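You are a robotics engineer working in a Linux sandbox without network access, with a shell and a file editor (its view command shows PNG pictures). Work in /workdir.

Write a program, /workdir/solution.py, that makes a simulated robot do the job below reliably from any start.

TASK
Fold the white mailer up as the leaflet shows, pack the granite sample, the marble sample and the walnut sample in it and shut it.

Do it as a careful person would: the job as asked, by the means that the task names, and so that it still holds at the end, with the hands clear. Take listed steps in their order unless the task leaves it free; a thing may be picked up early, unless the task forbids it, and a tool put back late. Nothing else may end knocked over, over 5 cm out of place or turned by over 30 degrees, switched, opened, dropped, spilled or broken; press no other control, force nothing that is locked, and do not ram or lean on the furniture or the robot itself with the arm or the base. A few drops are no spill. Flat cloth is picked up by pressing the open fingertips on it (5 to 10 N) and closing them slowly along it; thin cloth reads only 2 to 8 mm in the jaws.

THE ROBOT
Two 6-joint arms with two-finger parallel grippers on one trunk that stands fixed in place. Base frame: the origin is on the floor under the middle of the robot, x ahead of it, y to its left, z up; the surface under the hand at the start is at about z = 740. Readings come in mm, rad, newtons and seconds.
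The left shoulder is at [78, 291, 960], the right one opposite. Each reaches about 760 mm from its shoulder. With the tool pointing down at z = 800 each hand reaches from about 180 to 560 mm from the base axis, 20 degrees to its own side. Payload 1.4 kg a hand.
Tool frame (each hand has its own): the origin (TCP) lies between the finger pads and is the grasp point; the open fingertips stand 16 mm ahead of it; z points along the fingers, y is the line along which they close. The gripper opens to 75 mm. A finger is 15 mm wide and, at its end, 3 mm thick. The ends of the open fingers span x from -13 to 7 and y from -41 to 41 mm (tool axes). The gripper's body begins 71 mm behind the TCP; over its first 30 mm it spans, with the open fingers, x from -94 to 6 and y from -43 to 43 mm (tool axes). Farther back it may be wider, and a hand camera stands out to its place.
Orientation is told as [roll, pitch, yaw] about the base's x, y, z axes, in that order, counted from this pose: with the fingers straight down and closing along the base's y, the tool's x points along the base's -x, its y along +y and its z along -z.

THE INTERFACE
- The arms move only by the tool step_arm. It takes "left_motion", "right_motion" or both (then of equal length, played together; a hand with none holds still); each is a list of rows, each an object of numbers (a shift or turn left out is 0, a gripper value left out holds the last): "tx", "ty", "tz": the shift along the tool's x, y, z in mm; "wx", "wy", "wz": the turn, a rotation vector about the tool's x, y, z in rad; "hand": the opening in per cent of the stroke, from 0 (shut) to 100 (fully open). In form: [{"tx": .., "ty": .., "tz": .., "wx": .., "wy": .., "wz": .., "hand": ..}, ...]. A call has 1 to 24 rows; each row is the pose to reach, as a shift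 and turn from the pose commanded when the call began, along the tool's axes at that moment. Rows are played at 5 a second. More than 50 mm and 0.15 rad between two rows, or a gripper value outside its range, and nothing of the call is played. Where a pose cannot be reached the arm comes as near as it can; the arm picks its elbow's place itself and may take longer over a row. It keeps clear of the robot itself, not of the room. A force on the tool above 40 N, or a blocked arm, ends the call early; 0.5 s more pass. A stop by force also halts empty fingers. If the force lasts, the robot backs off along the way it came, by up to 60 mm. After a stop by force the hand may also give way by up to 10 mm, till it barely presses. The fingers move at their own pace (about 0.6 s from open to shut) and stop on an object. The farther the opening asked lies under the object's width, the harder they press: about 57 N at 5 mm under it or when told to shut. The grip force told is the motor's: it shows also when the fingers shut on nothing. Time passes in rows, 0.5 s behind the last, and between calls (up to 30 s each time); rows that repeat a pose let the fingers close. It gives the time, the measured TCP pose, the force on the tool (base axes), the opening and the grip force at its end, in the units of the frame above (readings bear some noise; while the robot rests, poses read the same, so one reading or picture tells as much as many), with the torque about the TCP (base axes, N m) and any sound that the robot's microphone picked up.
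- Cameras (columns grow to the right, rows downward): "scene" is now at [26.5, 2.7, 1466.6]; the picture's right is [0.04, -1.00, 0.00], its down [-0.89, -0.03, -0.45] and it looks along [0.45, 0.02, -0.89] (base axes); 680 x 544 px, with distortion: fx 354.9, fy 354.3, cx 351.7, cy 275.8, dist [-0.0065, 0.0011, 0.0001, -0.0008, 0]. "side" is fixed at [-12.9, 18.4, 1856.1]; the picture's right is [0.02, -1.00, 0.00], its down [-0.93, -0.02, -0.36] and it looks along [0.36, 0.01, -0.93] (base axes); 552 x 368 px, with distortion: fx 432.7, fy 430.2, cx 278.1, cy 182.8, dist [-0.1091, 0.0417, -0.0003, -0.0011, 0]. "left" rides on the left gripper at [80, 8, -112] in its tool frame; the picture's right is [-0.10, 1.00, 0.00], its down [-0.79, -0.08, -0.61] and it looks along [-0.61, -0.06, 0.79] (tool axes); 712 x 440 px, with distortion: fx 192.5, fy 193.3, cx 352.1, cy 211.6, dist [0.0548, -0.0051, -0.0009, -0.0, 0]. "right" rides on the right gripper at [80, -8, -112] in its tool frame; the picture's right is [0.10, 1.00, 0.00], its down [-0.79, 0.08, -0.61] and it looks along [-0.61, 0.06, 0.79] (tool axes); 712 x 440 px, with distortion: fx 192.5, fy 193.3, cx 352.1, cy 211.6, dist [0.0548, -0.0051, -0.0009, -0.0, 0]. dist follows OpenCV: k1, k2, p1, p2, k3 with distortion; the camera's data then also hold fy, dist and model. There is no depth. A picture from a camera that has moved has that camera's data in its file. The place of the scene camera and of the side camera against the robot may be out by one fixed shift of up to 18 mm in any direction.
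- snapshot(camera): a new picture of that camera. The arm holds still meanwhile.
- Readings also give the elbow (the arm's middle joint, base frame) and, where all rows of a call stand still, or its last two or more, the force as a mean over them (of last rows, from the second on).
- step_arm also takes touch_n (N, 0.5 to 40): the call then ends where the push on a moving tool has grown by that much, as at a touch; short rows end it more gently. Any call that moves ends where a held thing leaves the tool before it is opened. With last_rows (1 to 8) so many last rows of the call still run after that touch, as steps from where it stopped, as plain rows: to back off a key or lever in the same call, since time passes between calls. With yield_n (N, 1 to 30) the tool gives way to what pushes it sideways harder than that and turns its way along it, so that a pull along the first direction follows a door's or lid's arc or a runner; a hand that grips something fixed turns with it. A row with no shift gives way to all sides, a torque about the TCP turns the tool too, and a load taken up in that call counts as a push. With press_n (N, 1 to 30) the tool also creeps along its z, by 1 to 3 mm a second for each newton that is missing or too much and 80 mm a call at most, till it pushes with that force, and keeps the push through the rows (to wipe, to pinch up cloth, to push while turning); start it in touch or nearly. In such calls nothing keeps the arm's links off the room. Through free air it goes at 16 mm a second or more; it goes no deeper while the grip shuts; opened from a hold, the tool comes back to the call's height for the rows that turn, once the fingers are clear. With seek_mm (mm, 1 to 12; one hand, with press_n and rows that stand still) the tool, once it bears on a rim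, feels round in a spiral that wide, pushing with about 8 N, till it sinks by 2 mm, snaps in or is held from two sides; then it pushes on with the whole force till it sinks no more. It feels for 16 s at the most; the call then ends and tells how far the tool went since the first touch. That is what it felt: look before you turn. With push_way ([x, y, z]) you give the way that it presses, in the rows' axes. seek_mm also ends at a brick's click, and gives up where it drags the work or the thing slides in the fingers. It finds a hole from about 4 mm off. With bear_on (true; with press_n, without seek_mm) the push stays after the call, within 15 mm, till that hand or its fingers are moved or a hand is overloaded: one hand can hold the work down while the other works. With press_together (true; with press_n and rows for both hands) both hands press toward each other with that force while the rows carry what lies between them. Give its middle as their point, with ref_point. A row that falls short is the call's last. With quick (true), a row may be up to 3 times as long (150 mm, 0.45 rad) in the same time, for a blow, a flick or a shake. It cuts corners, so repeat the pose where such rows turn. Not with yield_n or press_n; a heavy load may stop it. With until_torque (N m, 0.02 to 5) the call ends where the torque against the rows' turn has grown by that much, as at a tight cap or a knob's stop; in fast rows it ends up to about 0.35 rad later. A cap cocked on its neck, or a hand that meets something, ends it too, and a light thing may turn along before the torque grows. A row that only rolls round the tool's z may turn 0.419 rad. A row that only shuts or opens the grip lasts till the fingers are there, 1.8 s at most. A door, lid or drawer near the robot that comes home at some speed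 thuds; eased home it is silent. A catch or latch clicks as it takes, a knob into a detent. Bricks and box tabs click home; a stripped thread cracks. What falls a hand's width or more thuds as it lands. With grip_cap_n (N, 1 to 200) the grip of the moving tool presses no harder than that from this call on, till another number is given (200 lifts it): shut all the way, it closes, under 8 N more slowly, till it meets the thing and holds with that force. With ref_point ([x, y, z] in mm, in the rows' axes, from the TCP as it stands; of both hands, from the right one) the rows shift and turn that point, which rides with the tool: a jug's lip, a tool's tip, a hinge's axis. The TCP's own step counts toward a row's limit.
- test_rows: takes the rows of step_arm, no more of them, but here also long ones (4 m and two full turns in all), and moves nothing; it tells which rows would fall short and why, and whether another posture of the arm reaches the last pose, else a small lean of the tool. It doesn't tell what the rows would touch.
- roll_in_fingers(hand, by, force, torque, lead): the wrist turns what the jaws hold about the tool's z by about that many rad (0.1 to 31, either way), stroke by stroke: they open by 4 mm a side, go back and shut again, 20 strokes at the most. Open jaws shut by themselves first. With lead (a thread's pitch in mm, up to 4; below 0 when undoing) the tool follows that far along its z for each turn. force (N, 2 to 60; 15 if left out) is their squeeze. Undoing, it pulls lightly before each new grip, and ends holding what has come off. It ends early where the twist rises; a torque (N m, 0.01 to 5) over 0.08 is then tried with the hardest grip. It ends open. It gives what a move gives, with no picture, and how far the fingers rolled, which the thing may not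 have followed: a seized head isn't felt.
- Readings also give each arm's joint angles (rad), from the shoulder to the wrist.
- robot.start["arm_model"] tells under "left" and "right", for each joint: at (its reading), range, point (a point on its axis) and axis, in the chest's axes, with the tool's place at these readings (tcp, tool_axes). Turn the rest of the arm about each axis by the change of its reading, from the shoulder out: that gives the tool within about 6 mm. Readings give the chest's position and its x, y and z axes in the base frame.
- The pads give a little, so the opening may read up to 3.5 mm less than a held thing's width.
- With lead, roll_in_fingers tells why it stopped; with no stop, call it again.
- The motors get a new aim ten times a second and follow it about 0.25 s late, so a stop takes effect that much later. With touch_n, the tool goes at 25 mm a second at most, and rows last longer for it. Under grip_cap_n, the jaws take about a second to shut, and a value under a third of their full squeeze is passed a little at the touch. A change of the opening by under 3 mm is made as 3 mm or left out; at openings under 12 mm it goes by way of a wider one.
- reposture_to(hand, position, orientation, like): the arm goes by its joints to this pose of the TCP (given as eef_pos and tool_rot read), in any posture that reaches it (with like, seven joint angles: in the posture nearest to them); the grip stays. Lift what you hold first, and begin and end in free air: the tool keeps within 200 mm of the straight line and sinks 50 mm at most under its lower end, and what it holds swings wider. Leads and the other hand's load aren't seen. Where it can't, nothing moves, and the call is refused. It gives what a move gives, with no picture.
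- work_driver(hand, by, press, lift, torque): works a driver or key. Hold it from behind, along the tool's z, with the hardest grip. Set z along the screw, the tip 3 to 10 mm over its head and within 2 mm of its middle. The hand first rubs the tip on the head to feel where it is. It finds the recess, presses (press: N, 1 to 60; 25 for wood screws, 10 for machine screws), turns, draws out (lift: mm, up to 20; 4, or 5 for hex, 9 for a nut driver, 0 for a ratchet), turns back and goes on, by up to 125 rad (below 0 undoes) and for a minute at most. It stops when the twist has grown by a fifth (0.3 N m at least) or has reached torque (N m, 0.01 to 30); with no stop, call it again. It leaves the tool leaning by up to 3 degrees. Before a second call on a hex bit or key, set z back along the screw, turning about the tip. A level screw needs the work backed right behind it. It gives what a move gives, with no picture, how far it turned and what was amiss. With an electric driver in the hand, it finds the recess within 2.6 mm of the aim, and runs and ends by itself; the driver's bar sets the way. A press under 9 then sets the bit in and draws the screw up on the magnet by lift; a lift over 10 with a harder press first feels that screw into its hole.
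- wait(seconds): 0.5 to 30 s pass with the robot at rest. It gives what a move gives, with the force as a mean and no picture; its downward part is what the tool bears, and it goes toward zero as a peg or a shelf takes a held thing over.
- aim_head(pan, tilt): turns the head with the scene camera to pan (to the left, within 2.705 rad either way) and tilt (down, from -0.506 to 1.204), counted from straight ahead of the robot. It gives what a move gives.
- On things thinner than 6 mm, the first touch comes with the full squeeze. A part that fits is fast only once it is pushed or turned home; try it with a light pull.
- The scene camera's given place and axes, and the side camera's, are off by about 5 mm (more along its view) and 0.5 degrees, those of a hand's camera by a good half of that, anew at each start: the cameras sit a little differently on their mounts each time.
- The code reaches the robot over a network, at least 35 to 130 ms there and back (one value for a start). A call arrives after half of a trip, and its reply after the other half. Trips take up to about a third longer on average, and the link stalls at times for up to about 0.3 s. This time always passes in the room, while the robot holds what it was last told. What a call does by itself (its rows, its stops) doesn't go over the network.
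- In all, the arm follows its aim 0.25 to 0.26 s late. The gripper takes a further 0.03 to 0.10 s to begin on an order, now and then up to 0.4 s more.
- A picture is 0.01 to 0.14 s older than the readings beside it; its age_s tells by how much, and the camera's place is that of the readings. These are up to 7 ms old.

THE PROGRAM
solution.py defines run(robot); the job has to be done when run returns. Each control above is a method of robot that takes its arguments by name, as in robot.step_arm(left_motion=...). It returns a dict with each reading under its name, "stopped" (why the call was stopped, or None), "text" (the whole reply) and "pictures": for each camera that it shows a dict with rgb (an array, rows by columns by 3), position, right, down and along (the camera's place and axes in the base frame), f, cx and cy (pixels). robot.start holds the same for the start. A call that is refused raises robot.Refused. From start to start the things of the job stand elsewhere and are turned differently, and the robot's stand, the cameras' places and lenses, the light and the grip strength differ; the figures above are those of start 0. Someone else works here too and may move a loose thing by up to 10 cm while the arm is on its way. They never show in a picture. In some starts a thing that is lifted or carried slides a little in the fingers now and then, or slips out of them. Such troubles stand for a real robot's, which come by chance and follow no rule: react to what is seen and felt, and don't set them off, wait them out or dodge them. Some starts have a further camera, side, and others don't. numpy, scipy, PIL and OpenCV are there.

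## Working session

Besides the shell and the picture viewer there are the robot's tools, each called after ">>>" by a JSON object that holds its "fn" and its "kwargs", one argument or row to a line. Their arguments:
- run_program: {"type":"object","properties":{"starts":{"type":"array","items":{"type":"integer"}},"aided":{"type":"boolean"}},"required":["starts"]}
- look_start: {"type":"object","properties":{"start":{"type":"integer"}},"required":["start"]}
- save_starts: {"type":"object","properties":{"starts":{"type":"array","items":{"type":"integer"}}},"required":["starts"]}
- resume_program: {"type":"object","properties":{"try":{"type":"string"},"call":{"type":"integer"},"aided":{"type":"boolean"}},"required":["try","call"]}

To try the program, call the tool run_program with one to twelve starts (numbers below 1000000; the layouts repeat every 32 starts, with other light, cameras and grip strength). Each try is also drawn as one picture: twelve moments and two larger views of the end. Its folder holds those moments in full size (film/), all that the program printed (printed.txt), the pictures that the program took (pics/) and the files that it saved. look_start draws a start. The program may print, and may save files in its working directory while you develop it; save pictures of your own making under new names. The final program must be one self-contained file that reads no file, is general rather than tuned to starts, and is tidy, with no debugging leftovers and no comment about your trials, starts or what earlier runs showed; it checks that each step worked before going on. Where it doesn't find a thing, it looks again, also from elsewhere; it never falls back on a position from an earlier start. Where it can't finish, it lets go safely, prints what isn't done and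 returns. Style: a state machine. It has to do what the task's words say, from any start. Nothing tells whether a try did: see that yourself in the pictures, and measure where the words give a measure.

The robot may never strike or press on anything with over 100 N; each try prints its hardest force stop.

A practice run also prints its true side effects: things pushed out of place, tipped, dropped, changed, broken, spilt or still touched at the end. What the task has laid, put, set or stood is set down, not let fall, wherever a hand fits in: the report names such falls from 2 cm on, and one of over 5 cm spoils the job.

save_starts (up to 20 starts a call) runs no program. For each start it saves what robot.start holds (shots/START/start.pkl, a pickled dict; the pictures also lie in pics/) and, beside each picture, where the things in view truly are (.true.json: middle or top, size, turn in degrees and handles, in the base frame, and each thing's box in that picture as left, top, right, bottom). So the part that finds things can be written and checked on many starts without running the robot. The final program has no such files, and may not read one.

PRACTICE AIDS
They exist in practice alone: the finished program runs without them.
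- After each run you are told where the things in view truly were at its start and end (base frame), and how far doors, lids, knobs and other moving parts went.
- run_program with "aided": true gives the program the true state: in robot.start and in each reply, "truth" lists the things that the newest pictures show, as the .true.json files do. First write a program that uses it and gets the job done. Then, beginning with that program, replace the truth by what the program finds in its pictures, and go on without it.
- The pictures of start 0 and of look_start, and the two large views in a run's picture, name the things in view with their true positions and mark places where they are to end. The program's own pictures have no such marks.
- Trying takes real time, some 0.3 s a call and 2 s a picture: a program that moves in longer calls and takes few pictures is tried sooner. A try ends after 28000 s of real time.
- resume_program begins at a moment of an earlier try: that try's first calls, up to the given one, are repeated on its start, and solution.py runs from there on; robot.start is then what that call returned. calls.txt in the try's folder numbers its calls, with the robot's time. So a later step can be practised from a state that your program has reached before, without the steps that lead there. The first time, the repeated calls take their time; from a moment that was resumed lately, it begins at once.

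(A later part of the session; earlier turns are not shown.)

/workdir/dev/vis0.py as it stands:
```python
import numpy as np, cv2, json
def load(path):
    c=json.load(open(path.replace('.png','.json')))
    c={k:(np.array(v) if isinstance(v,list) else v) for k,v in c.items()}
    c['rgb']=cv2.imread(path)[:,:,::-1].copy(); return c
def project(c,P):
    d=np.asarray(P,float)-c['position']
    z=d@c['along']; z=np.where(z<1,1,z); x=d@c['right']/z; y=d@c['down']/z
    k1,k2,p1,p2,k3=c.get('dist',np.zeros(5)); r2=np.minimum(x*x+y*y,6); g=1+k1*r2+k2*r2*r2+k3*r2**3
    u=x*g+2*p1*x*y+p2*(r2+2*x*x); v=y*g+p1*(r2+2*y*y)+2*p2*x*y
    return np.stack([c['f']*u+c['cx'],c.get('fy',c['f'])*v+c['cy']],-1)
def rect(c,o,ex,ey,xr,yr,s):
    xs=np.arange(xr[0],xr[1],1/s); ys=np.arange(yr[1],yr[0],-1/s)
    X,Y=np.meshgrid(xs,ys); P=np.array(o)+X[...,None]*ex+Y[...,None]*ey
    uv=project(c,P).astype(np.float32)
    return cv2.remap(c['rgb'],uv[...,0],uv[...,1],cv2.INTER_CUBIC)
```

View /workdir/view/a.png

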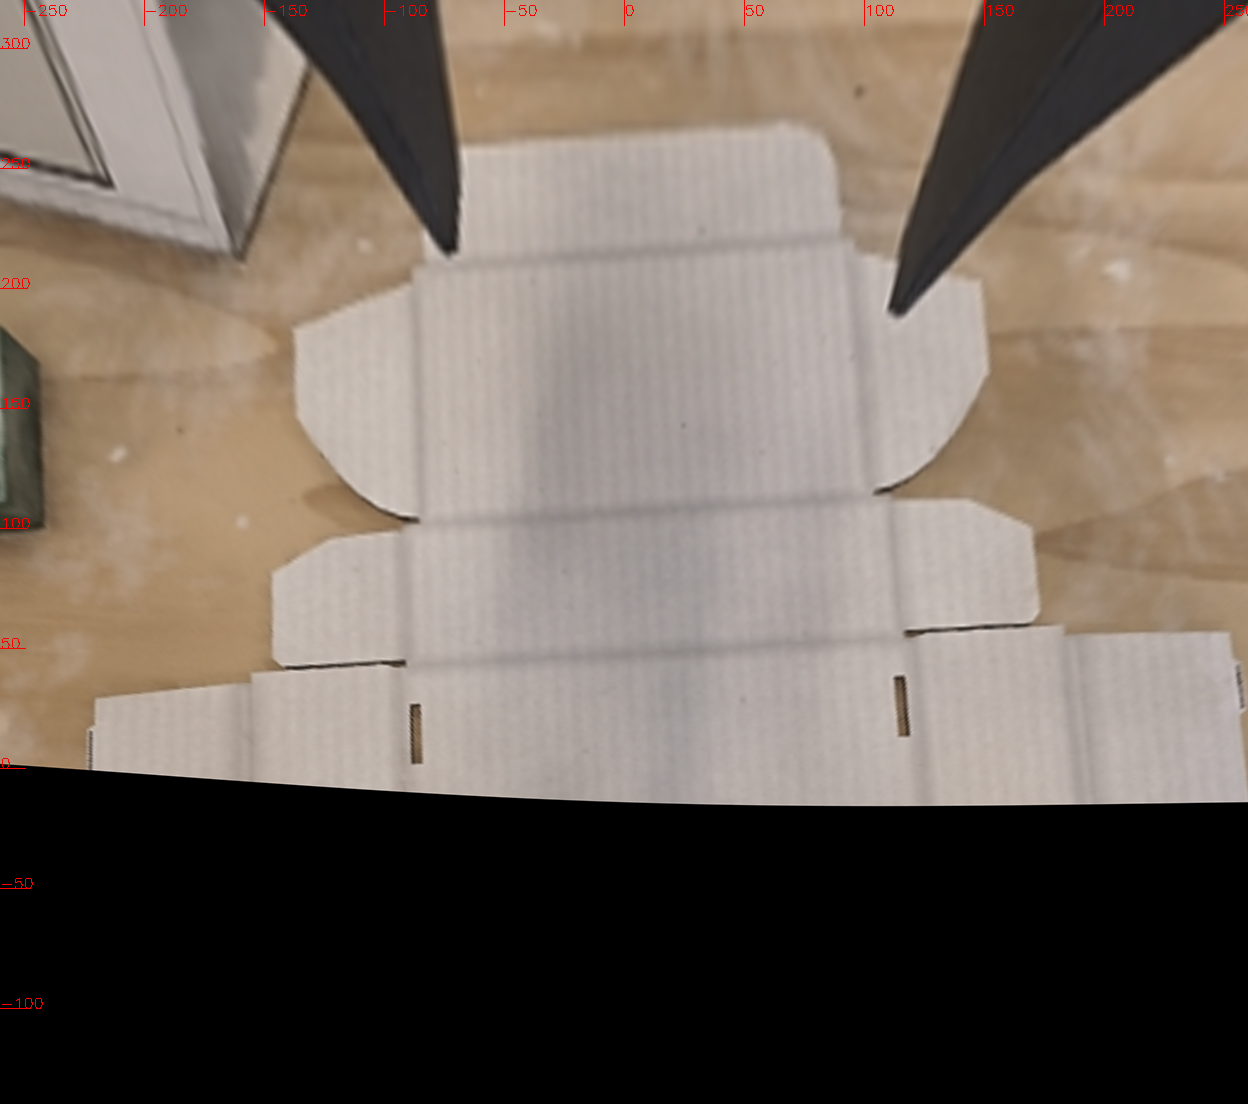

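```bash
cd /workdir; python3 -c "
import json,glob,numpy as np,collections
np.set_printoptions(precision=1,suppress=True)
acc=collections.defaultdict(list)
for s in range(22):
    T={}
    for f in glob.glob(f'shots/{s}/pics/*.true.json'):
        for t in json.load(open(f))['things']: T[t['name']]=t
    m=T['white mailer']; c=np.array(m['centre'][:2]); a=np.radians(m['yaw'])
    # refine yaw from hinge data later
    ex=np.array([np.cos(a),np.sin(a)]); ey=np.array([-ex[1],ex[0]]); M=np.array([ex,ey])
    for n,t in T.items():
        if 'pivot' in t:
            acc[n].append(np.r_[M@(np.array(t['pivot'][:2])-c),M@(np.array(t['centre'][:2])-c),M@(np.array(t['handles'][0][:2])-c) if 'handles' in t else [0,0],M@np.array(t['axis'][:2])])
for n,v in sorted(acc.items()): print(n.ljust(32),len(v),np.mean(v,0),np.std(v,0).max().round(1))
"
python3 -c "
import sys; sys.path.insert(0,'dev')
from vis0 import *
a=np.radians(-82.6); ex=np.array([np.cos(a),np.sin(a),0]); ey=np.array([-ex[1],ex[0],0])
out=[]
for f in ('runs/003_start0/pics/002_scene.png',):
    im=rect(load(f),[340,-38,743],ex,ey,(-260,260),(-140,320),2)
    for x in range(-250,260,50): cv2.putText(im,str(x),(int((x+260)*2),15),0,0.5,(255,0,0)); cv2.line(im,(int((x+260)*2),0),(int((x+260)*2),25),(255,0,0))
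    for y in range(-100,320,50): cv2.putText(im,str(y),(0,int((320-y)*2)),0,0.5,(255,0,0)); cv2.line(im,(0,int((320-y)*2)),(25,int((320-y)*2)),(255,0,0))
    out.append(im)
cv2.imwrite('view/a.png',np.hstack(out)[:,:,::-1])
ims=[cv2.imread('runs/004_start0/pics/%s.png'%n) for n in ('026_left','027_right','029_left','030_right')]
cv2.imwrite('view/b.png',np.vstack([np.hstack(ims[:2]),np.hstack(ims[2:])]))
"
```

```text
white mailer back wall           22 [ 0.  61.4  0.1 93.1  0.   0.   1.  -0. ] 0.7
white mailer front wall          19 [ -0.1 -61.6  -0.  -92.9   0.    0.   -1.   -0. ] 0.5
white mailer left back ear       11 [-104.8   93.9 -132.3   91.9 -154.2   88.     0.     1. ] 0.8
white mailer left front ear      18 [-105.   -93.8 -132.5  -91.9 -154.4  -87.8   -0.     1. ] 0.8
white mailer left inner wall     15 [-178.     0.2 -209.2    0.1 -232.5    0.2    0.     1. ] 1.1
white mailer left lid wing       8 [ -96.8  183.  -120.4  185.6 -142.8  198.3    0.     1. ] 1.2
white mailer left outer wall     19 [-108.4   -0.  -140.1   -0.1    0.     0.     0.     1. ] 0.8
white mailer left wall top       17 [-171.4   -0.  -175.     0.2    0.     0.     0.     1. ] 0.8
white mailer lid                 10 [ -0.2 124.4  -0.2 184.5   0.    0.    1.   -0. ] 1.0
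white mailer right back ear      16 [105.   93.6 132.4  91.7 154.3  87.5  -0.   -1. ] 0.7
white mailer right front ear     20 [104.7 -93.9 132.4 -91.9 154.2 -88.1  -0.   -1. ] 0.7
white mailer right inner wall    16 [178.   -0.1 209.   -0.1 232.3  -0.1  -0.   -1. ] 1.1
white mailer right lid wing      8 [ 97.  182.9 120.4 185.4 142.9 198.   -0.   -1. ] 1.2
white mailer right outer wall    19 [108.3  -0.  140.1  -0.1   0.    0.    0.   -1. ] 0.7
white mailer right wall top      18 [171.3  -0.1 174.9  -0.3   0.    0.   -0.   -1. ] 1.0
white mailer tuck flap           6 [ -0.3 244.3  -0.4 272.2  -0.3 292.4   1.   -0. ] 1.6
```

View /workdir/view/a.png

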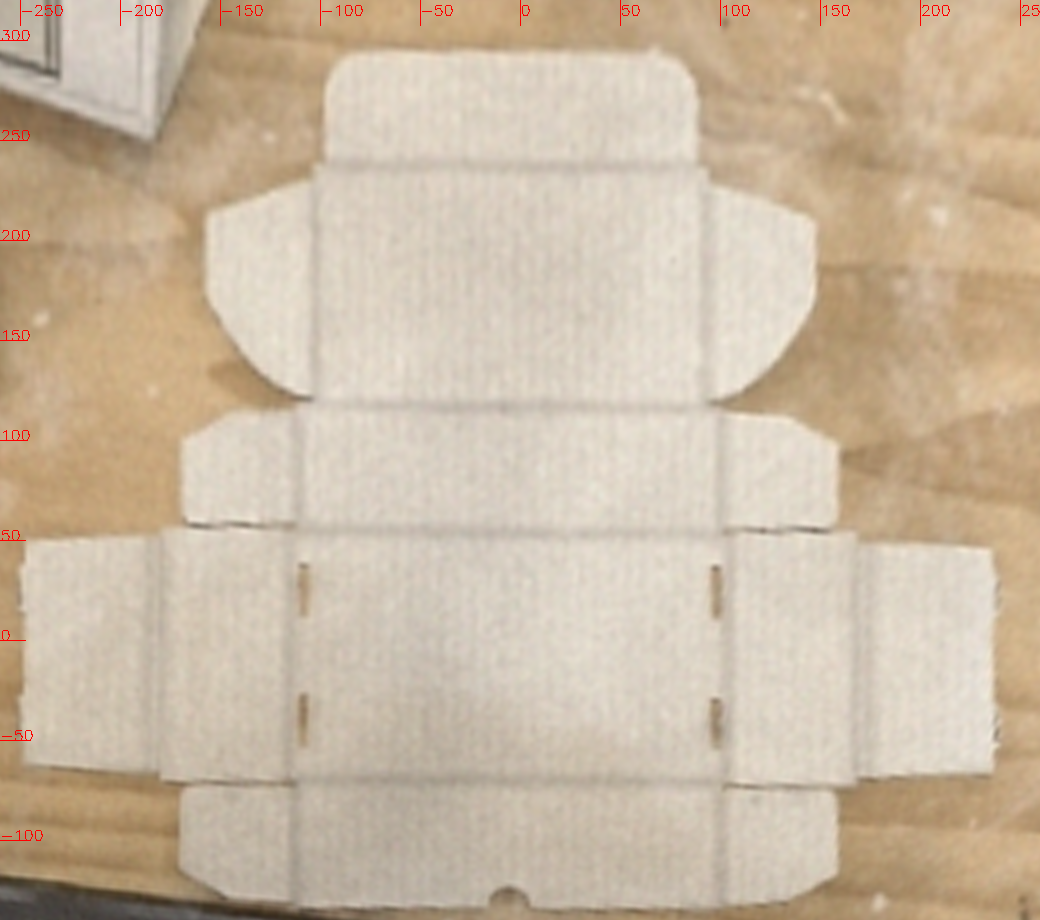

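View /workdir/view/b.png

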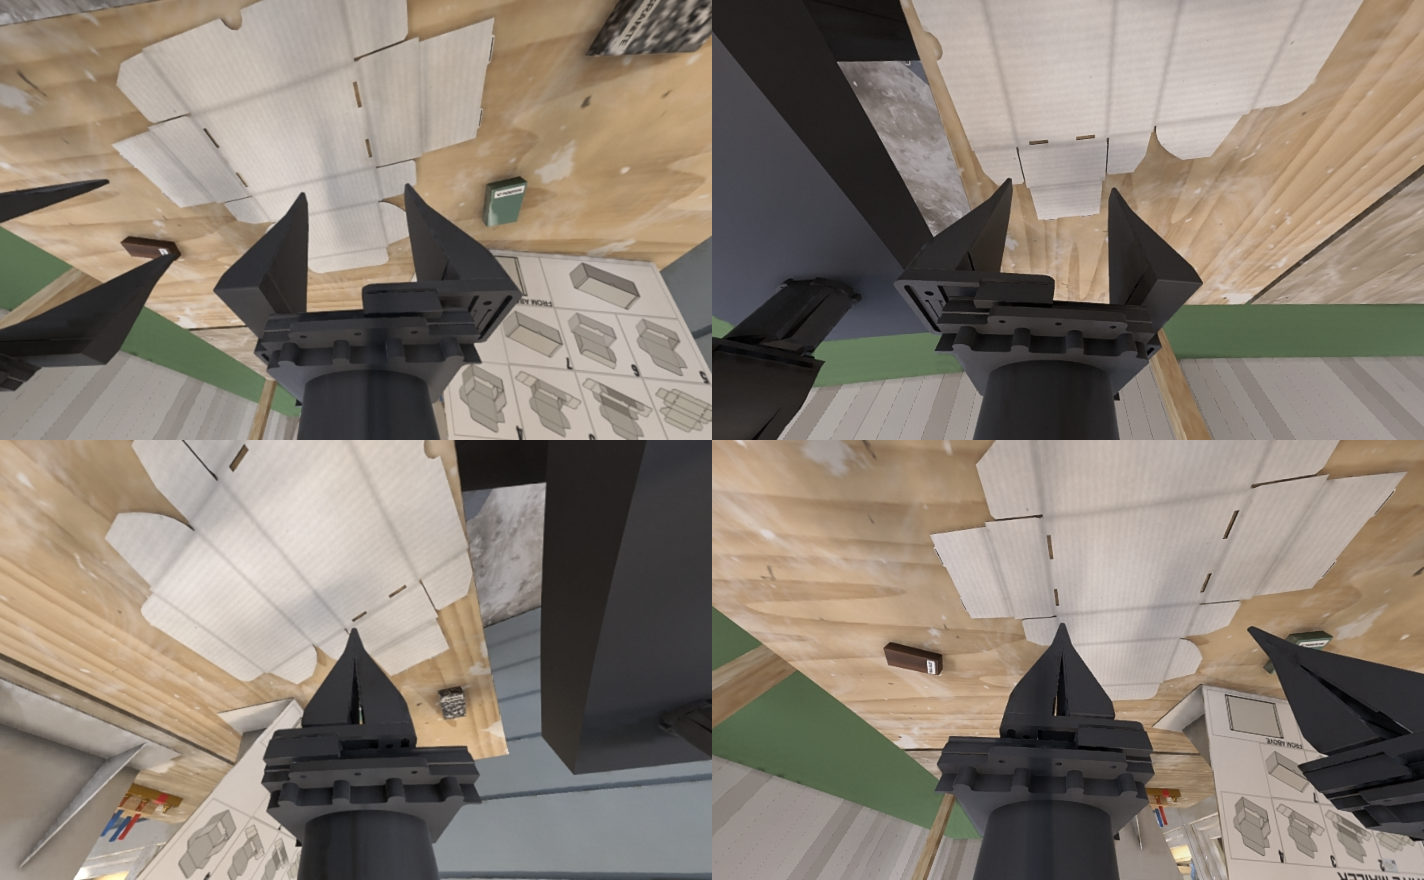

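```bash
cd /workdir
cat > dev/exp_base.py <<'EOF'
import numpy as np, cv2, time, json, pickle
from scipy.spatial.transform import Rotation as Rot
np.set_printoptions(precision=2,suppress=True,linewidth=170)
R0=np.diag([-1.,1,-1])
def rpy2R(r): return Rot.from_euler('xyz',r).as_matrix()@R0
def R2rpy(R): return Rot.from_matrix(R@R0).as_euler('xyz')
def rv(v): return Rot.from_rotvec(v).as_matrix()
def vr(R): return Rot.from_matrix(R).as_rotvec()
LO=np.array([-2.583,-1.536,0.035,-1.536,0.035,-2.059]); HI=np.array([3.019,2.059,3.054,1.536,3.107,2.059])
def ik(h,p,R):
    s=1 if h=='left' else -1
    w2=np.array(p)-166.3*R[:,2]-44*R[:,0]-[60,300*s,960]
    a=np.arctan2(w2[1],w2[0]); e=np.array([np.cos(a),np.sin(a),0]); n=np.array([-e[1],e[0],0])
    z=R[:,2]; zn=z@n; u=z-zn*n; u/=np.linalg.norm(u)
    w1=w2-74*u; r=w1@e-20; hh=w1[2]
    L1=264; L2=np.hypot(245,60); off=np.arctan2(60,245)
    d=np.hypot(r,hh); c=(d*d-L1*L1-L2*L2)/(2*L1*L2)
    if abs(c)>1: return None
    b=np.arccos(c)
    up=np.arctan2(hh,r)+np.arctan2(L2*np.sin(b),L1+L2*np.cos(b))
    q2=np.pi/2-up; q4=b+off; fore=up-b-off
    q5=(fore-np.arctan2(u[2],u@e)+np.pi)%(2*np.pi)-np.pi
    q6=np.pi/2+s*np.arcsin(zn)
    x0=np.cross(n,u); y0=np.cross(z,x0)
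    roll=np.arctan2(R[:,0]@y0,R[:,0]@x0)
    return np.array([-s*a,q2,q4,q5,q6,-s*roll])
def margin(h,p,R):
    q=ik(h,p,R)
    return -9 if q is None else min((q-LO).min(),(HI-q).min())
class H:
    def __init__(s,robot):
        s.r=robot; s.last=robot.start; s.log=[]
        s.cmd={h:s.meas(h) for h in ('left','right')}
    def meas(s,h): return np.array(s.last[h+'_eef_pos']),rpy2R(s.last[h+'_tool_rot'])
    def rows(s,h,p,R,n,hand=None):
        p0,Ra=s.cmd[h]; w=vr(Ra.T@R); t=Ra.T@(np.array(p)-p0)
        out=[]
        for i in range(1,n+1):
            a=i/n; d=dict(tx=t[0]*a,ty=t[1]*a,tz=t[2]*a,wx=w[0]*a,wy=w[1]*a,wz=w[2]*a)
            if hand is not None: d['hand']=hand
            out.append({k:float(v) for k,v in d.items()})
        return out
    def go(s,step=30,hand=None,opt={},**tg):
        n=1
        for h,(p,R) in tg.items():
            p0,Ra=s.cmd[h]
            n=max(n,int(np.ceil(np.linalg.norm(np.array(p)-p0)/step)),int(np.ceil(np.linalg.norm(vr(Ra.T@R))/0.13)))
        n=min(n,24)
        s.last=s.r.step_arm(**{h+'_motion':s.rows(h,p,R,n,hand) for h,(p,R) in tg.items()},**opt)
        for h,(p,R) in tg.items():
            s.cmd[h]=(np.array(p,float),R)
            if s.last['stopped'] or np.linalg.norm(s.meas(h)[0]-p)>15:
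                print(h,'cmd',np.round(p,1),np.round(R2rpy(R),3),'got',s.last[h+'_eef_pos'],s.last[h+'_tool_rot'],'F',s.last[h+'_contact_force'],s.last['stopped']); s.cmd[h]=s.meas(h)
        return s.last
    def snap(s,cam):
        r=s.r.snapshot(camera=cam); c=dict(r['pictures'][cam]); c['png']=cv2.imencode('.png',c.pop('rgb')[:,:,::-1])[1]
        s.log.append(dict(cam=cam,pic=c,truth=r.get('truth'),read={k:v for k,v in s.last.items() if k not in('pictures','truth')},cmd=dict(s.cmd)))
        return r
    def save(s): pickle.dump(s.log,open('log.pkl','wb'))
EOF
cat dev/exp_base.py > solution.py; cat >> solution.py <<'EOF'
def run(robot):
    h=H(robot)
    home={'left':([250,400,960],rpy2R([0,0,0])),'right':([250,-400,960],rpy2R([0,0,0]))}
    h.go(**home)
    r=h.snap('scene')
    m=[t for t in r['truth'] if t['name']=='white mailer'][0]
    c=np.array(m['centre']); rng=np.random.default_rng(int(c[0]))
    for a,s in (('left',1),('right',-1)):
        k=0
        while k<26:
            p=c+[rng.uniform(-60,120),rng.uniform(-130,130),rng.uniform(60,170)]
            az=np.arctan2(p[1]-300*s,p[0]-60)
            R=rv([0,0,az])@rv([rng.uniform(-.5,.5),rng.uniform(-.8,.2),0])@rv([0,0,rng.uniform(-1.7,1.7)])@R0
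            if margin(a,p,R)<0.1: continue
            p0,Ra=h.cmd[a]; w=vr(Ra.T@R)
            if min(margin(a,p0+(p-p0)*t,Ra@rv(w*t)) for t in np.linspace(0.1,1,10))<0.03: continue
            cam=p+R@[80,0,-112]; al=R@[-.3,0,.95]; g=cam+al*(741-cam[2])/al[2]
            if np.linalg.norm(g-c)>130 or cam[2]<830 or p[0]>560: continue
            h.go(**{a:(p,R)},hand=[100,0][k%2]); h.snap(a); k+=1
            if k%6==0: h.snap('scene')
        h.go(**{a:(h.cmd[a][0]+[0,0,30],rpy2R([0,-0.3,-s*0.5]))})
        h.go(**{a:home[a]})
    h.save()
EOF
```

```text
(no output)
```

>>> {"fn": "run_program", "kwargs": {
  "starts": [0,12,14],
  "aided": true
}}

```text
start 0: the program ran to its end; ended at 166 s after 118 calls; force stops 0; side effects: none; picture: runs/005_start0/film.png
truly, at the start (base frame, mm): white mailer middle [340.0, -38.0, 741.0], turned -83.0 degrees; granite sample middle [283.0, 331.0, 749.0], turned -8.0 degrees; white mailer inside top [344.0, -37.0, 743.0], turned -83.0 degrees; marble sample middle [475.0, 270.0, 749.0], turned -80.0 degrees; walnut sample middle [514.0, -388.0, 749.0], turned 160.0 degrees; white mailer right front ear middle [266.0, -180.0, 741.0], turned to -0.0 degrees (shut 90.0, open 0.0); white mailer right outer wall middle [358.0, -176.0, 741.0], turned to 0.0 degrees (shut 90.0, open 0.0); white mailer right wall top middle [362.0, -211.0, 741.0], turned to 0.0 degrees (shut 90.0, open 0.0); white mailer front wall middle [248.0, -49.0, 741.0], turned to 0.0 degrees (shut 90.0, open 0.0); white mailer left inner wall middle [313.0, 170.0, 741.0], turned to 0.0 degrees (shut 90.0, open 0.0); white mailer right inner wall middle [366.0, -245.0, 741.0], turned to 0.0 degrees (shut 90.0, open 0.0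); white mailer left wall top middle [318.0, 136.0, 741.0], turned to 0.0 degrees (shut 90.0, open 0.0); white mailer left outer wall middle [322.0, 101.0, 741.0], turned to 0.0 degrees (shut 90.0, open 0.0); white mailer right back ear middle [448.0, -157.0, 741.0], turned to 0.0 degrees (shut 90.0, open 0.0); white mailer left front ear middle [232.0, 82.0, 741.0], turned to -0.0 degrees (shut 90.0, open 0.0); white mailer back wall middle [432.0, -26.0, 741.0], turned to -0.0 degrees (shut 90.0, open 0.0)
truly, at the end (base frame, mm): white mailer middle [340.0, -38.0, 741.0], turned -83.0 degrees; granite sample middle [283.0, 331.0, 749.0], turned -8.0 degrees; white mailer inside top [344.0, -37.0, 743.0], turned -83.0 degrees; marble sample middle [475.0, 270.0, 749.0], turned -80.0 degrees; walnut sample middle [514.0, -388.0, 749.0], turned 160.0 degrees; white mailer right inner wall middle [366.0, -245.0, 741.0], turned to 0.0 degrees (shut 90.0, open 0.0); white mailer right wall top middle [362.0, -211.0, 741.0], turned to 0.0 degrees (shut 90.0, open 0.0); white mailer right front ear middle [266.0, -180.0, 741.0], turned to -0.0 degrees (shut 90.0, open 0.0); white mailer left inner wall middle [313.0, 170.0, 741.0], turned to 0.0 degrees (shut 90.0, open 0.0); white mailer right outer wall middle [358.0, -176.0, 741.0], turned to 0.0 degrees (shut 90.0, open 0.0); white mailer left wall top middle [318.0, 136.0, 741.0], turned to 0.0 degrees (shut 90.0, open 0.0); white mailer left outer wall middle [322.0, 101.0, 741.0], turned to 0.0 degrees (shut 90.0, open 0.0); white mailer left front ear middle [232.0, 82.0, 741.0], turned to -0.0 degrees (shut 90.0, open 0.0); white mailer right back ear middle [448.0, -157.0, 741.0], turned to 0.0 degrees (shut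 90.0, open 0.0); white mailer left back ear middle [414.0, 105.0, 741.0], turned to 0.0 degrees (shut 90.0, open 0.0); white mailer front wall middle [248.0, -49.0, 741.0], turned to 0.0 degrees (shut 90.0, open 0.0)
truly, parts that move: white mailer right front ear turns from 90 (shut) to 0 (open) degrees: -0 at the start, -0 to -0 on the way, -0 at the end; white mailer right outer wall turns from 90 (shut) to 0 (open) degrees: 0 at the start, 0 to 0 on the way, 0 at the end; white mailer right wall top turns from 90 (shut) to 0 (open) degrees: 0 at the start, 0 to 0 on the way, 0 at the end; white mailer front wall turns from 90 (shut) to 0 (open) degrees: 0 at the start, 0 to 0 on the way, 0 at the end; white mailer left inner wall turns from 90 (shut) to 0 (open) degrees: 0 at the start, 0 to 0 on the way, 0 at the end; white mailer right inner wall turns from 90 (shut) to 0 (open) degrees: 0 at the start, 0 to 0 on the way, 0 at the end; white mailer left wall top turns from 90 (shut) to 0 (open) degrees: 0 at the start, 0 to 0 on the way, 0 at the end; white mailer left outer wall turns from 90 (shut) to 0 (open) degrees: 0 at the start, 0 to 0 on the way, 0 at the end

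start 12: the program ran to its end; ended at 161 s after 118 calls; force stops 0; side effects: none; picture: runs/005_start12/film.png
truly, at the start (base frame, mm): white mailer middle [454.0, -12.0, 741.0], turned -95.0 degrees; granite sample middle [627.0, 202.0, 749.0], turned -111.0 degrees; white mailer inside top [458.0, -13.0, 743.0], turned -95.0 degrees; marble sample middle [441.0, 350.0, 749.0], turned 145.0 degrees; walnut sample middle [326.0, -268.0, 749.0], turned -146.0 degrees; white mailer left front ear middle [374.0, 128.0, 741.0], turned to -0.0 degrees (shut 90.0, open 0.0); white mailer left wall top middle [470.0, 162.0, 741.0], turned to 0.0 degrees (shut 90.0, open 0.0); white mailer left inner wall middle [473.0, 196.0, 741.0], turned to 0.0 degrees (shut 90.0, open 0.0); white mailer left outer wall middle [466.0, 127.0, 741.0], turned to 0.0 degrees (shut 90.0, open 0.0); white mailer front wall middle [361.0, -4.0, 741.0], turned to 0.0 degrees (shut 90.0, open 0.0); white mailer right front ear middle [351.0, -136.0, 741.0], turned to -0.0 degrees (shut 90.0, open 0.0); white mailer left back ear middle [557.0, 111.0, 741.0], turned to 0.0 degrees (shut 90.0, open 0.0); white mailer right outer wall middle [441.0, -152.0, 741.0], turned to 0.0 degrees (shut 90.0, open 0.0); white mailer back wall middle [547.0, -21.0, 741.0], turned to -0.0 degrees (shut 90.0, open 0.0); white mailer right wall top middle [438.0, -187.0, 741.0], turned to 0.0 degrees (shut 90.0, open 0.0); white mailer right inner wall middle [435.0, -221.0, 741.0], turned to 0.0 degrees (shut 90.0, open 0.0)
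truly, at the end (base frame, mm): white mailer middle [454.0, -12.0, 741.0], turned -95.0 degrees; granite sample middle [627.0, 202.0, 749.0], turned -111.0 degrees; white mailer inside top [458.0, -13.0, 743.0], turned -95.0 degrees; marble sample middle [441.0, 350.0, 749.0], turned 145.0 degrees; walnut sample middle [326.0, -268.0, 749.0], turned -146.0 degrees; white mailer right inner wall middle [435.0, -221.0, 741.0], turned to 0.0 degrees (shut 90.0, open 0.0); white mailer right front ear middle [351.0, -136.0, 741.0], turned to -0.0 degrees (shut 90.0, open 0.0); white mailer right wall top middle [438.0, -187.0, 741.0], turned to 0.0 degrees (shut 90.0, open 0.0); white mailer left front ear middle [374.0, 128.0, 741.0], turned to -0.0 degrees (shut 90.0, open 0.0); white mailer left inner wall middle [473.0, 196.0, 741.0], turned to 0.0 degrees (shut 90.0, open 0.0); white mailer right outer wall middle [441.0, -152.0, 741.0], turned to 0.0 degrees (shut 90.0, open 0.0); white mailer left wall top middle [470.0, 162.0, 741.0], turned to 0.0 degrees (shut 90.0, open 0.0); white mailer left outer wall middle [466.0, 127.0, 741.0], turned to 0.0 degrees (shut 90.0, open 0.0); white mailer right back ear middle [533.0, -153.0, 741.0], turned to 0.0 degrees (shut 90.0, open 0.0)
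truly, parts that move: white mailer left front ear turns from 90 (shut) to 0 (open) degrees: -0 at the start, -0 to -0 on the way, -0 at the end; white mailer left wall top turns from 90 (shut) to 0 (open) degrees: 0 at the start, 0 to 0 on the way, 0 at the end; white mailer left inner wall turns from 90 (shut) to 0 (open) degrees: 0 at the start, 0 to 0 on the way, 0 at the end; white mailer left outer wall turns from 90 (shut) to 0 (open) degrees: 0 at the start, 0 to 0 on the way, 0 at the end; white mailer front wall turns from 90 (shut) to 0 (open) degrees: 0 at the start, 0 to 0 on the way, 0 at the end; white mailer right front ear turns from 90 (shut) to 0 (open) degrees: -0 at the start, -0 to -0 on the way, -0 at the end; white mailer left back ear turns from 90 (shut) to 0 (open) degrees: 0 at the start, 0 to 0 on the way, 0 at the end; white mailer right outer wall turns from 90 (shut) to 0 (open) degrees: 0 at the start, 0 to 0 on the way, 0 at the end

start 14: the program ran to its end; ended at 174 s after 118 calls; force stops 0; side effects: none; picture: runs/005_start14/film.png
truly, at the start (base frame, mm): white mailer middle [310.0, 20.0, 741.0], turned -64.0 degrees; granite sample middle [275.0, 342.0, 749.0], turned 120.0 degrees; white mailer inside top [314.0, 21.0, 743.0], turned -64.0 degrees; marble sample middle [466.0, 320.0, 749.0], turned -130.0 degrees; walnut sample middle [314.0, -365.0, 749.0], turned 142.0 degrees; white mailer front wall middle [227.0, -21.0, 741.0], turned to 0.0 degrees (shut 90.0, open 0.0); white mailer left back ear middle [335.0, 179.0, 741.0], turned to 0.0 degrees (shut 90.0, open 0.0); white mailer left lid wing middle [425.0, 209.0, 741.0], turned to 0.0 degrees (shut 90.0, open 0.0); white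 mailer right front ear middle [285.0, -140.0, 741.0], turned to -0.0 degrees (shut 90.0, open 0.0); white mailer right outer wall middle [371.0, -107.0, 741.0], turned to 0.0 degrees (shut 90.0, open 0.0); white mailer left wall top middle [234.0, 177.0, 741.0], turned to 0.0 degrees (shut 90.0, open 0.0); white mailer left outer wall middle [249.0, 146.0, 741.0], turned to 0.0 degrees (shut 90.0, open 0.0); white mailer right wall top middle [386.0, -138.0, 741.0], turned to 0.0 degrees (shut 90.0, open 0.0); white mailer left inner wall middle [219.0, 208.0, 741.0], turned to 0.0 degrees (shut 90.0, open 0.0); white mailer back wall middle [394.0, 60.0, 741.0], turned to -0.0 degrees (shut 90.0, open 0.0); white mailer lid middle [476.0, 100.0, 741.0], turned to -0.0 degrees (shut 90.0, open 0.0)
truly, at the end (base frame, mm): white mailer middle [310.0, 20.0, 741.0], turned -64.0 degrees; granite sample middle [275.0, 342.0, 749.0], turned 120.0 degrees; white mailer inside top [314.0, 21.0, 743.0], turned -64.0 degrees; marble sample middle [466.0, 320.0, 749.0], turned -130.0 degrees; walnut sample middle [314.0, -365.0, 749.0], turned 142.0 degrees; white mailer left inner wall middle [219.0, 208.0, 741.0], turned to 0.0 degrees (shut 90.0, open 0.0); white mailer left wall top middle [234.0, 177.0, 741.0], turned to 0.0 degrees (shut 90.0, open 0.0); white mailer left back ear middle [335.0, 179.0, 741.0], turned to 0.0 degrees (shut 90.0, open 0.0); white mailer left outer wall middle [249.0, 146.0, 741.0], turned to 0.0 degrees (shut 90.0, open 0.0); white mailer left lid wing middle [425.0, 209.0, 741.0], turned to 0.0 degrees (shut 90.0, open 0.0); white mailer right front ear middle [285.0, -140.0, 741.0], turned to -0.0 degrees (shut 90.0, open 0.0); white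 mailer right inner wall middle [401.0, -169.0, 741.0], turned to 0.0 degrees (shut 90.0, open 0.0); white mailer right wall top middle [386.0, -138.0, 741.0], turned to 0.0 degrees (shut 90.0, open 0.0); white mailer left front ear middle [170.0, 99.0, 741.0], turned to -0.0 degrees (shut 90.0, open 0.0); white mailer right outer wall middle [371.0, -107.0, 741.0], turned to 0.0 degrees (shut 90.0, open 0.0); white mailer back wall middle [394.0, 60.0, 741.0], turned to -0.0 degrees (shut 90.0, open 0.0)
truly, parts that move: white mailer front wall turns from 90 (shut) to 0 (open) degrees: 0 at the start, 0 to 0 on the way, 0 at the end; white mailer left back ear turns from 90 (shut) to 0 (open) degrees: 0 at the start, 0 to 0 on the way, 0 at the end; white mailer left lid wing turns from 90 (shut) to 0 (open) degrees: 0 at the start, 0 to 0 on the way, 0 at the end; white mailer right front ear turns from 90 (shut) to 0 (open) degrees: -0 at the start, -0 to -0 on the way, -0 at the end; white mailer right outer wall turns from 90 (shut) to 0 (open) degrees: 0 at the start, 0 to 0 on the way, 0 at the end; white mailer left wall top turns from 90 (shut) to 0 (open) degrees: 0 at the start, 0 to 0 on the way, 0 at the end; white mailer left outer wall turns from 90 (shut) to 0 (open) degrees: 0 at the start, 0 to 0 on the way, 0 at the end; white mailer right wall top turns from 90 (shut) to 0 (open) degrees: 0 at the start, 0 to 0 on the way, 0 at the end
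left cmd [251.8  32.  841.5] [ 0.69 -0.12 -2.39] got [256.8, 35.4, 848.1] [0.649, -0.311, -2.117] F [0.6, -0.1, -2.2] stopped in row 10 (left hand): the arm was blocked (arm near the robot's body); the commanded pose is now the measured one
right cmd [270.8 -16.4 844.9] [-0.67  0.25  2.14] got [276.3, -41.5, 835.5] [-0.398, 0.036, 1.887] F [0.4, -1.8, 0.2] stopped in row 11 (right hand): the arm was blocked (arm near the robot's body); the commanded pose is now the measured one
```

```bash
cd /workdir; ls runs/*
```

```text
runs/003_start0:
calls.txt
film
film.png
pics
printed.txt
solution.py

runs/004_start0:
calls.txt
film
film.png
pics
printed.txt
solution.py

runs/005_start0:
calls.txt
film
film.png
log.pkl
pics
printed.txt
solution.py

runs/005_start12:
calls.txt
film
film.png
log.pkl
pics
printed.txt
solution.py

runs/005_start14:
calls.txt
film
film.png
log.pkl
pics
printed.txt
solution.py
```

```bash
cd /workdir; cat > dev/fit0.py <<'EOF'
import numpy as np, cv2, pickle, sys
sys.path.insert(0,'/workdir/dev')
from exp_base import *
from vis0 import project, rect
from scipy.ndimage import map_coordinates
HALF=[(0,-115),(7,-118),(10,-124.5),(105,-124.5),(105,-122.5),(141,-121),(164,-109),(164,-69),(160,-65),(108,-63.5),(108,-62),(174,-62),(174,-58.5),(241.5,-56),(241.5,56),(174,58.5),(174,62),(108,62),(108,63.5),(160,65),(164,69),(164,109),(141,121),(105,122.5),(100,124.5),(100,128),(115,132),(130,144),(143,161),(152,180),(152,218),(99,236),(99,245),(93,245),(93,286),(88,297),(76,302),(0,302)]
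def outline(half=HALF):
    h=np.array(half,float); return np.vstack([h,(h*[-1,1])[-2:0:-1]])
def samples(poly,step=5):
    P=[];N=[];I=[]
    for i in range(len(poly)):
        a,b=poly[i],poly[(i+1)%len(poly)]; L=np.linalg.norm(b-a)
        if L<8: continue
        n=max(1,int(L/step)); t=(b-a)/L
        for k in range(n):
            p=a+(b-a)*(k+.5)/n
            if 105<abs(p[0])<168 and 58<abs(p[1])<68: continue
            P.append([*p,3]);N.append([t[1],-t[0],0]);I.append((i,(k+.5)/n))
    return np.array(P),np.array(N),np.array(I)
def white(rgb):
    f=rgb.astype(np.float32); return cv2.GaussianBlur(np.log(f[...,2]+8)*2-np.log(f[...,0]+8),(0,0),0.7)
def getpic(e):
    c=dict(e['pic']); c['rgb']=cv2.imdecode(c['png'],1)[:,:,::-1].copy(); return c
def boxpose(log):
    ref={'back wall':(0,93),'front wall':(0,-93),'left inner wall':(-209.2,0),'right inner wall':(209.2,0),'left outer wall':(-140.1,0),'right outer wall':(140.1,0),'lid':(0,184.5),'left wall top':(-175,0),'right wall top':(175,0),'left back ear':(-132.4,91.8),'right back ear':(132.4,91.8),'left front ear':(-132.4,-91.8),'right front ear':(132.4,-91.8)}
    T={t['name'][13:]:t['centre'][:2] for e in log for t in e['truth'] if t['name'][13:] in ref and 'mailer' in t['name']}
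    A=np.array([ref[k] for k in T]);B=np.array([T[k] for k in T])
    a=A-A.mean(0);b=B-B.mean(0); th=np.arctan2((a[:,0]*b[:,1]-a[:,1]*b[:,0]).sum(),(a*b).sum())
    R=rv([0,0,th]); return np.r_[B.mean(0)-R[:2,:2]@A.mean(0),740],R
def moved(c,x,piv=None):
    d=dict(c); R=rv(x[3:]); piv=c['position'] if piv is None else piv
    d['position']=piv+R@(c['position']-piv)+x[:3]
    for k in('right','down','along'): d[k]=R@c[k]
    return d
def search(W,uv,nv,rng,gray):
    s=np.arange(-rng-2,rng+2.01,0.5); pts=uv[:,None]+s[None,:,None]*nv[:,None]
    v=map_coordinates(W,[pts[...,1],pts[...,0]],order=1,mode='nearest')
    g=map_coordinates(gray,[pts[...,1],pts[...,0]],order=1,mode='nearest')
    d=v[:,:-4]-v[:,4:]; s=s[2:-2]
    return s,d,g
def fit(c,P,N,piv,rngs=(30,20,12,8,5,3,2,2),prior=(15,0.08)):
    W=white(c['rgb']); gray=cv2.GaussianBlur(c['rgb'].max(2).astype(np.float32),(0,0),1); H_,W_=W.shape
    dark=cv2.dilate(cv2.morphologyEx((gray<75).astype(np.uint8),cv2.MORPH_OPEN,np.ones((6,6))),np.ones((9,9)))
    x=np.zeros(6)
    for rng in rngs:
        d=moved(c,x,piv); uv=project(d,P); T=np.cross(N,[0,0,1]); tv=project(d,P+T)-uv; nv=np.c_[tv[:,1],-tv[:,0]]; nv/=np.linalg.norm(nv,axis=1)[:,None]+1e-9
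        nv*=np.sign(((project(d,P+N)-uv)*nv).sum(1))[:,None]
        ok=(uv[:,0]>4)&(uv[:,0]<W_-4)&(uv[:,1]>4)&(uv[:,1]<H_-4)&((P-d['position'])@d['along']>40)
        idx=np.where(ok)[0]
        s,dd,g=search(W,uv[idx],nv[idx],rng,gray)
        pts=uv[idx][:,None]+s[None,:,None]*nv[idx][:,None]
        dk=map_coordinates(dark,[pts[...,1],pts[...,0]],order=0,mode='nearest')
        dd=np.where(dk>0,0,dd); sc=np.minimum(dd,0.35+0.1*dd)*np.exp(-0.3*(s/rng)**2)
        k=sc.argmax(1); r=np.arange(len(k)); good=dd[r,k]>0.1
        k=np.clip(k,1,len(s)-2); den=dd[r,k-1]-2*dd[r,k]+dd[r,k+1]; off=s[k]+np.clip(np.where(den<0,0.25*(dd[r,k-1]-dd[r,k+1])/np.minimum(den,-1e-6),0),-.5,.5)
        idx=idx[good]; tgt=uv[idx]+off[good,None]*nv[idx]; n=nv[idx]
        for it in range(6):
            f=lambda x:((project(moved(c,x,piv),P[idx])-tgt)*n).sum(1)
            r0=f(x); J=np.stack([(f(x+e)-r0)/e.sum() for e in np.diag([.1]*3+[1e-3]*3)],1)
            w=1/(1+(r0/max(0.5,rng/(2+it)))**2); Pr=np.diag([1/prior[0]**2]*3+[1/prior[1]**2]*3)*max(1,rng/3)**2
            A=J.T@(J*w[:,None])+Pr; x=x-np.linalg.solve(A,J.T@(w*r0)+Pr@x)
    return x,idx,r0,A,ok.sum(),tgt
if __name__=='__main__':
    P0,N0,I=samples(outline())
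    out={}
    for st in (0,12,14):
        log=pickle.load(open(f'/workdir/runs/005_start{st}/log.pkl','rb')); o,Rb=boxpose(log); P=P0@Rb.T+o; N=N0@Rb.T
        for i,e in enumerate(log):
            c=getpic(e); h=e['cam']
            piv=np.array(e['read'][h+'_eef_pos']) if h!='scene' else c['position']
            x,idx,r,A,nv,tgt=fit(c,P,N,piv)
            inl=(abs(r)<1.5).sum()
            out[st,i]=dict(x=x,idx=idx,r=r,A=A,nv=nv,inl=inl,tgt=tgt)
            if st==0 or i%5==0: print(st,i,h,x[:3].round(1),np.degrees(x[3:]).round(1),inl,nv,np.median(abs(r)).round(2))
    pickle.dump(out,open('/workdir/dev/fits0.pkl','wb'))
EOF
time python3 dev/fit0.py
```

```text
0 0 scene [ 8.2  4.1 -6.3] [-0.6 -0.2  0. ] 338 338 0.25
0 1 left [-3.  -7.5  0.9] [-1.1 -2.1 -2. ] 95 113 0.2
0 2 left [-1.8 -3.8 -1.9] [-2.  -1.9 -2.4] 207 270 0.33
0 3 left [-2.  -3.3  3.1] [-0.4 -2.4 -2.4] 144 205 0.13
0 4 left [ 1.  -8.  -2.6] [-1.6 -0.2 -2.6] 151 185 0.47
0 5 left [-1.7 -4.7 -4. ] [-2.3 -1.8 -2.4] 177 291 0.27
0 6 left [-1.8 -8.3  1.6] [-0.9 -2.1 -2.6] 134 158 0.16
0 7 scene [10.9  4.6 -5.2] [-0.7  0.   0. ] 265 338 0.26
0 8 left [-0.  -2.6 -1.7] [-1.7 -2.4 -2. ] 195 244 0.31
0 9 left [-2.1 -5.2 -0.7] [-1.  -0.9 -2.5] 209 278 0.37
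0 10 left [-0.9 -7.1 -1.8] [-1.3 -1.8 -2.1] 154 176 0.21
0 11 left [-2.  -5.7  1. ] [-1.3 -1.2 -2.6] 250 338 0.34
0 12 left [-2.6 -5.7 -2.9] [-0.5 -0.7 -2.3] 187 228 0.2
0 13 left [-0.7 -2.8 -2.9] [-1.4 -1.7 -2.1] 188 240 0.33
0 14 scene [11.   5.6 -4.9] [-0.7  0.   0. ] 298 338 0.22
0 15 left [-2.  -4.6 -2.6] [-1.2 -0.2 -2.4] 196 298 0.26
0 16 left [-2.1 -4.3 -2.6] [-1.7 -0.8 -2.3] 215 266 0.27
0 17 left [-0.6 -2.4  3.1] [-0.6 -2.8 -2.2] 187 314 0.36
0 18 left [-0.4 -5.4 -1.9] [ 0.1 -1.  -2.2] 152 154 0.21
0 19 left [-1.3 -6.7 -2.5] [-1.8 -1.9 -2.2] 142 207 0.17
0 20 left [-1.7 -3.6 -0.7] [-1.4 -2.7 -2. ] 159 208 0.26
0 21 scene [11.5  3.6 -4.5] [-0.6  0.1  0.1] 313 338 0.22
0 22 left [-1.1 -2.2  1.1] [-0.5 -2.6 -2.2] 192 215 0.33
0 23 left [-1.5 -6.7  0.9] [-0.9 -2.7 -1.9] 152 159 0.17
0 24 left [-1.4 -5.5 -3.1] [-0.8 -1.  -2.2] 155 202 0.22
0 25 left [-1.9 -2.3  4.6] [ 0.2 -2.6 -2.3] 185 248 0.25
0 26 left [-2.8 -6.   0. ] [-0.7 -1.1 -2.4] 202 242 0.26
0 27 left [-3.3 -6.9  0.6] [-0.4 -1.8 -2.5] 199 199 0.17
0 28 scene [ 8.2 -0.1 -5.6] [-0.3 -0.2  0.1] 247 338 0.26
0 29 left [-2.  -5.5  1.3] [-0.4 -1.8 -2.5] 197 289 0.23
0 30 left [-1.7 -7.   0.6] [-1.4 -0.8 -2.5] 156 182 0.36
0 31 right [0.1 9.1 3. ] [ 0.  -3.1 -3.5] 184 232 0.39
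0 32 right [-6.4  3.5  3.2] [ 0.1 -2.2 -3. ] 217 252 0.19
0 33 right [-10.8  14.   -4.3] [ 2.5 -3.7 -2.9] 151 182 0.23
0 34 right [-8.4 11.4  2.9] [ 1.9 -2.9 -3.7] 178 184 0.22
0 35 right [-8.4  3.6  4.2] [ 2.4 -2.8 -3. ] 213 279 0.22
0 36 right [-1.6  3.7  6.7] [ 0.7 -1.7 -2.8] 229 261 0.19
0 37 scene [ 8.3  5.3 -6.1] [-0.7 -0.2  0. ] 288 338 0.24
0 38 right [3.6 4.9 4.9] [ 1.  -3.5 -2.9] 184 211 0.28
0 39 right [-3.9  9.5 10.1] [ 2.8 -2.8 -2.8] 204 215 0.13
0 40 right [-6.8 11.2  3. ] [ 3.2 -3.  -2.8] 176 235 0.2
0 41 right [-6.6  4.8  5.5] [ 0.8 -1.5 -2.9] 179 183 0.19
0 42 right [-5.9  7.4  5.1] [ 1.2 -2.2 -3.1] 168 193 0.18
0 43 right [4.5 2.4 7.8] [ 0.6 -2.3 -3.4] 190 262 0.2
0 44 scene [ 8.6  3.3 -5.9] [-0.6 -0.2  0.1] 272 338 0.26
0 45 right [-5.2  6.7  5.7] [ 0.9 -1.8 -3.2] 188 189 0.16
0 46 right [-6.2  7.   6.1] [ 0.8 -1.9 -2.9] 186 199 0.15
0 47 right [-1.2 12.2  4.5] [ 1.4 -3.  -3.6] 186 228 0.18
0 48 right [-8.1  5.8  0. ] [ 1.8 -3.8 -2.7] 136 211 0.24
0 49 right [-7.6  5.6  4.4] [ 0.9 -2.4 -3.1] 187 206 0.14
0 50 right [-6.8  8.7  1.2] [ 1.7 -3.2 -2.3] 133 185 0.27
0 51 scene [ 8.9  6.4 -5.1] [-0.8 -0.1  0. ] 227 338 0.24
0 52 right [-5.  10.9 -2.2] [ 0.4 -3.4 -3.2] 124 190 0.28
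0 53 right [ 5.4  0.  -1.5] [-1.6 -2.5 -2.5] 185 267 0.32
0 54 right [-6.3  9.1 -0.9] [ 2.6 -3.7 -2.7] 210 281 0.34
0 55 right [ 6.9 -1.  -2. ] [-1.2 -3.4 -2.5] 135 155 0.31
0 56 right [-3.4  5.5  9.5] [ 2.1 -2.2 -3.4] 223 224 0.29
0 57 right [-10.3   5.2  -0.4] [ 3.4 -3.8 -2.5] 178 237 0.28
0 58 scene [ 9.3  6.6 -5.4] [-0.8 -0.1  0. ] 231 338 0.23
0 59 right [ 3.1  4.5 -0.5] [-0.6 -3.  -2.7] 183 234 0.41
0 60 right [-7.8  7.5  4.7] [ 2.5 -2.2 -2.9] 142 188 0.17
12 0 scene [2.9 3.6 9.9] [ 0.   0.3 -0.3] 338 338 0.24
12 5 left [ 6.3  3.7 -4.2] [ 3.5  0.8 -3.6] 143 267 0.38
12 10 left [ 6.   3.  -4.8] [ 2.7  0.5 -3.9] 211 324 0.26
12 15 left [ 6.1 10.2 -7.6] [ 3.   1.  -3.3] 193 211 0.33
12 20 left [ 3.5  1.5 -3.6] [ 2.9  0.6 -3.9] 135 193 0.27
12 25 left [ 6.2  1.2 -9. ] [ 5.4 -0.1 -2. ] 107 176 0.2
12 30 left [ 8.   7.5 -2.9] [ 4.   1.2 -3.5] 206 264 0.32
12 35 right [ 6.1 -8.6 -5.6] [ 0.1  0.2 -2.6] 129 171 0.22
12 40 right [ 5.7 -7.3 -6.1] [ 0.9  0.6 -1.5] 152 170 0.27
12 45 right [ 6.7 -4.3 -6.9] [ 1.1  1.8 -1.5] 162 224 0.25
12 50 right [ 1.8 -3.4 -8.2] [ 0.1  0.9 -2.5] 219 324 0.27
12 55 right [ 5.7 -3.7 -5.5] [ 0.4  2.3 -2.4] 147 186 0.24
12 60 right [ 1.8 -3.8 -8. ] [-0.3  1.2 -2.8] 227 276 0.3
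14 0 scene [-2.5  0.5  5. ] [-0.4  0.4 -0.2] 281 338 0.25
14 5 left [-5.8  7.7 -4.3] [-0.7  1.7  2.2] 170 187 0.25
14 10 left [ 4.3 16.9 -6. ] [0.6 2.5 1.8] 146 169 0.3
14 15 left [-4.4  2.2 -2.4] [0.1 2.7 2.6] 166 197 0.17
14 20 left [ 5.9 12.3  2.6] [1.8 1.2 3.3] 201 237 0.28
14 25 left [-4.   6.  -3.9] [-0.1  1.5  2.7] 220 254 0.27
14 30 left [-2.8  8.1  3.1] [0.5 0.2 3.2] 208 270 0.27
14 35 right [ 1.2 -7.2  1.9] [-1.8 -0.8  0.7] 176 317 0.25
14 40 right [ 1.3 -7.6  3.7] [-1.6 -0.8  0.6] 157 285 0.25
14 45 right [ 2.4 -6.6  2.3] [-1.5 -0.2  0.9] 201 338 0.25
14 50 right [-0.4 -0.8  1.8] [-1.5 -0.5  1. ] 173 177 0.25
14 55 right [-1.  -2.1 -0.6] [-1.6 -0.2  0.5] 178 214 0.31
14 60 right [-3.7 -3.   0.6] [-2.  -0.1  0.4] 165 185 0.28
real	0m9.572s
user	0m9.471s
sys	0m0.174s
```

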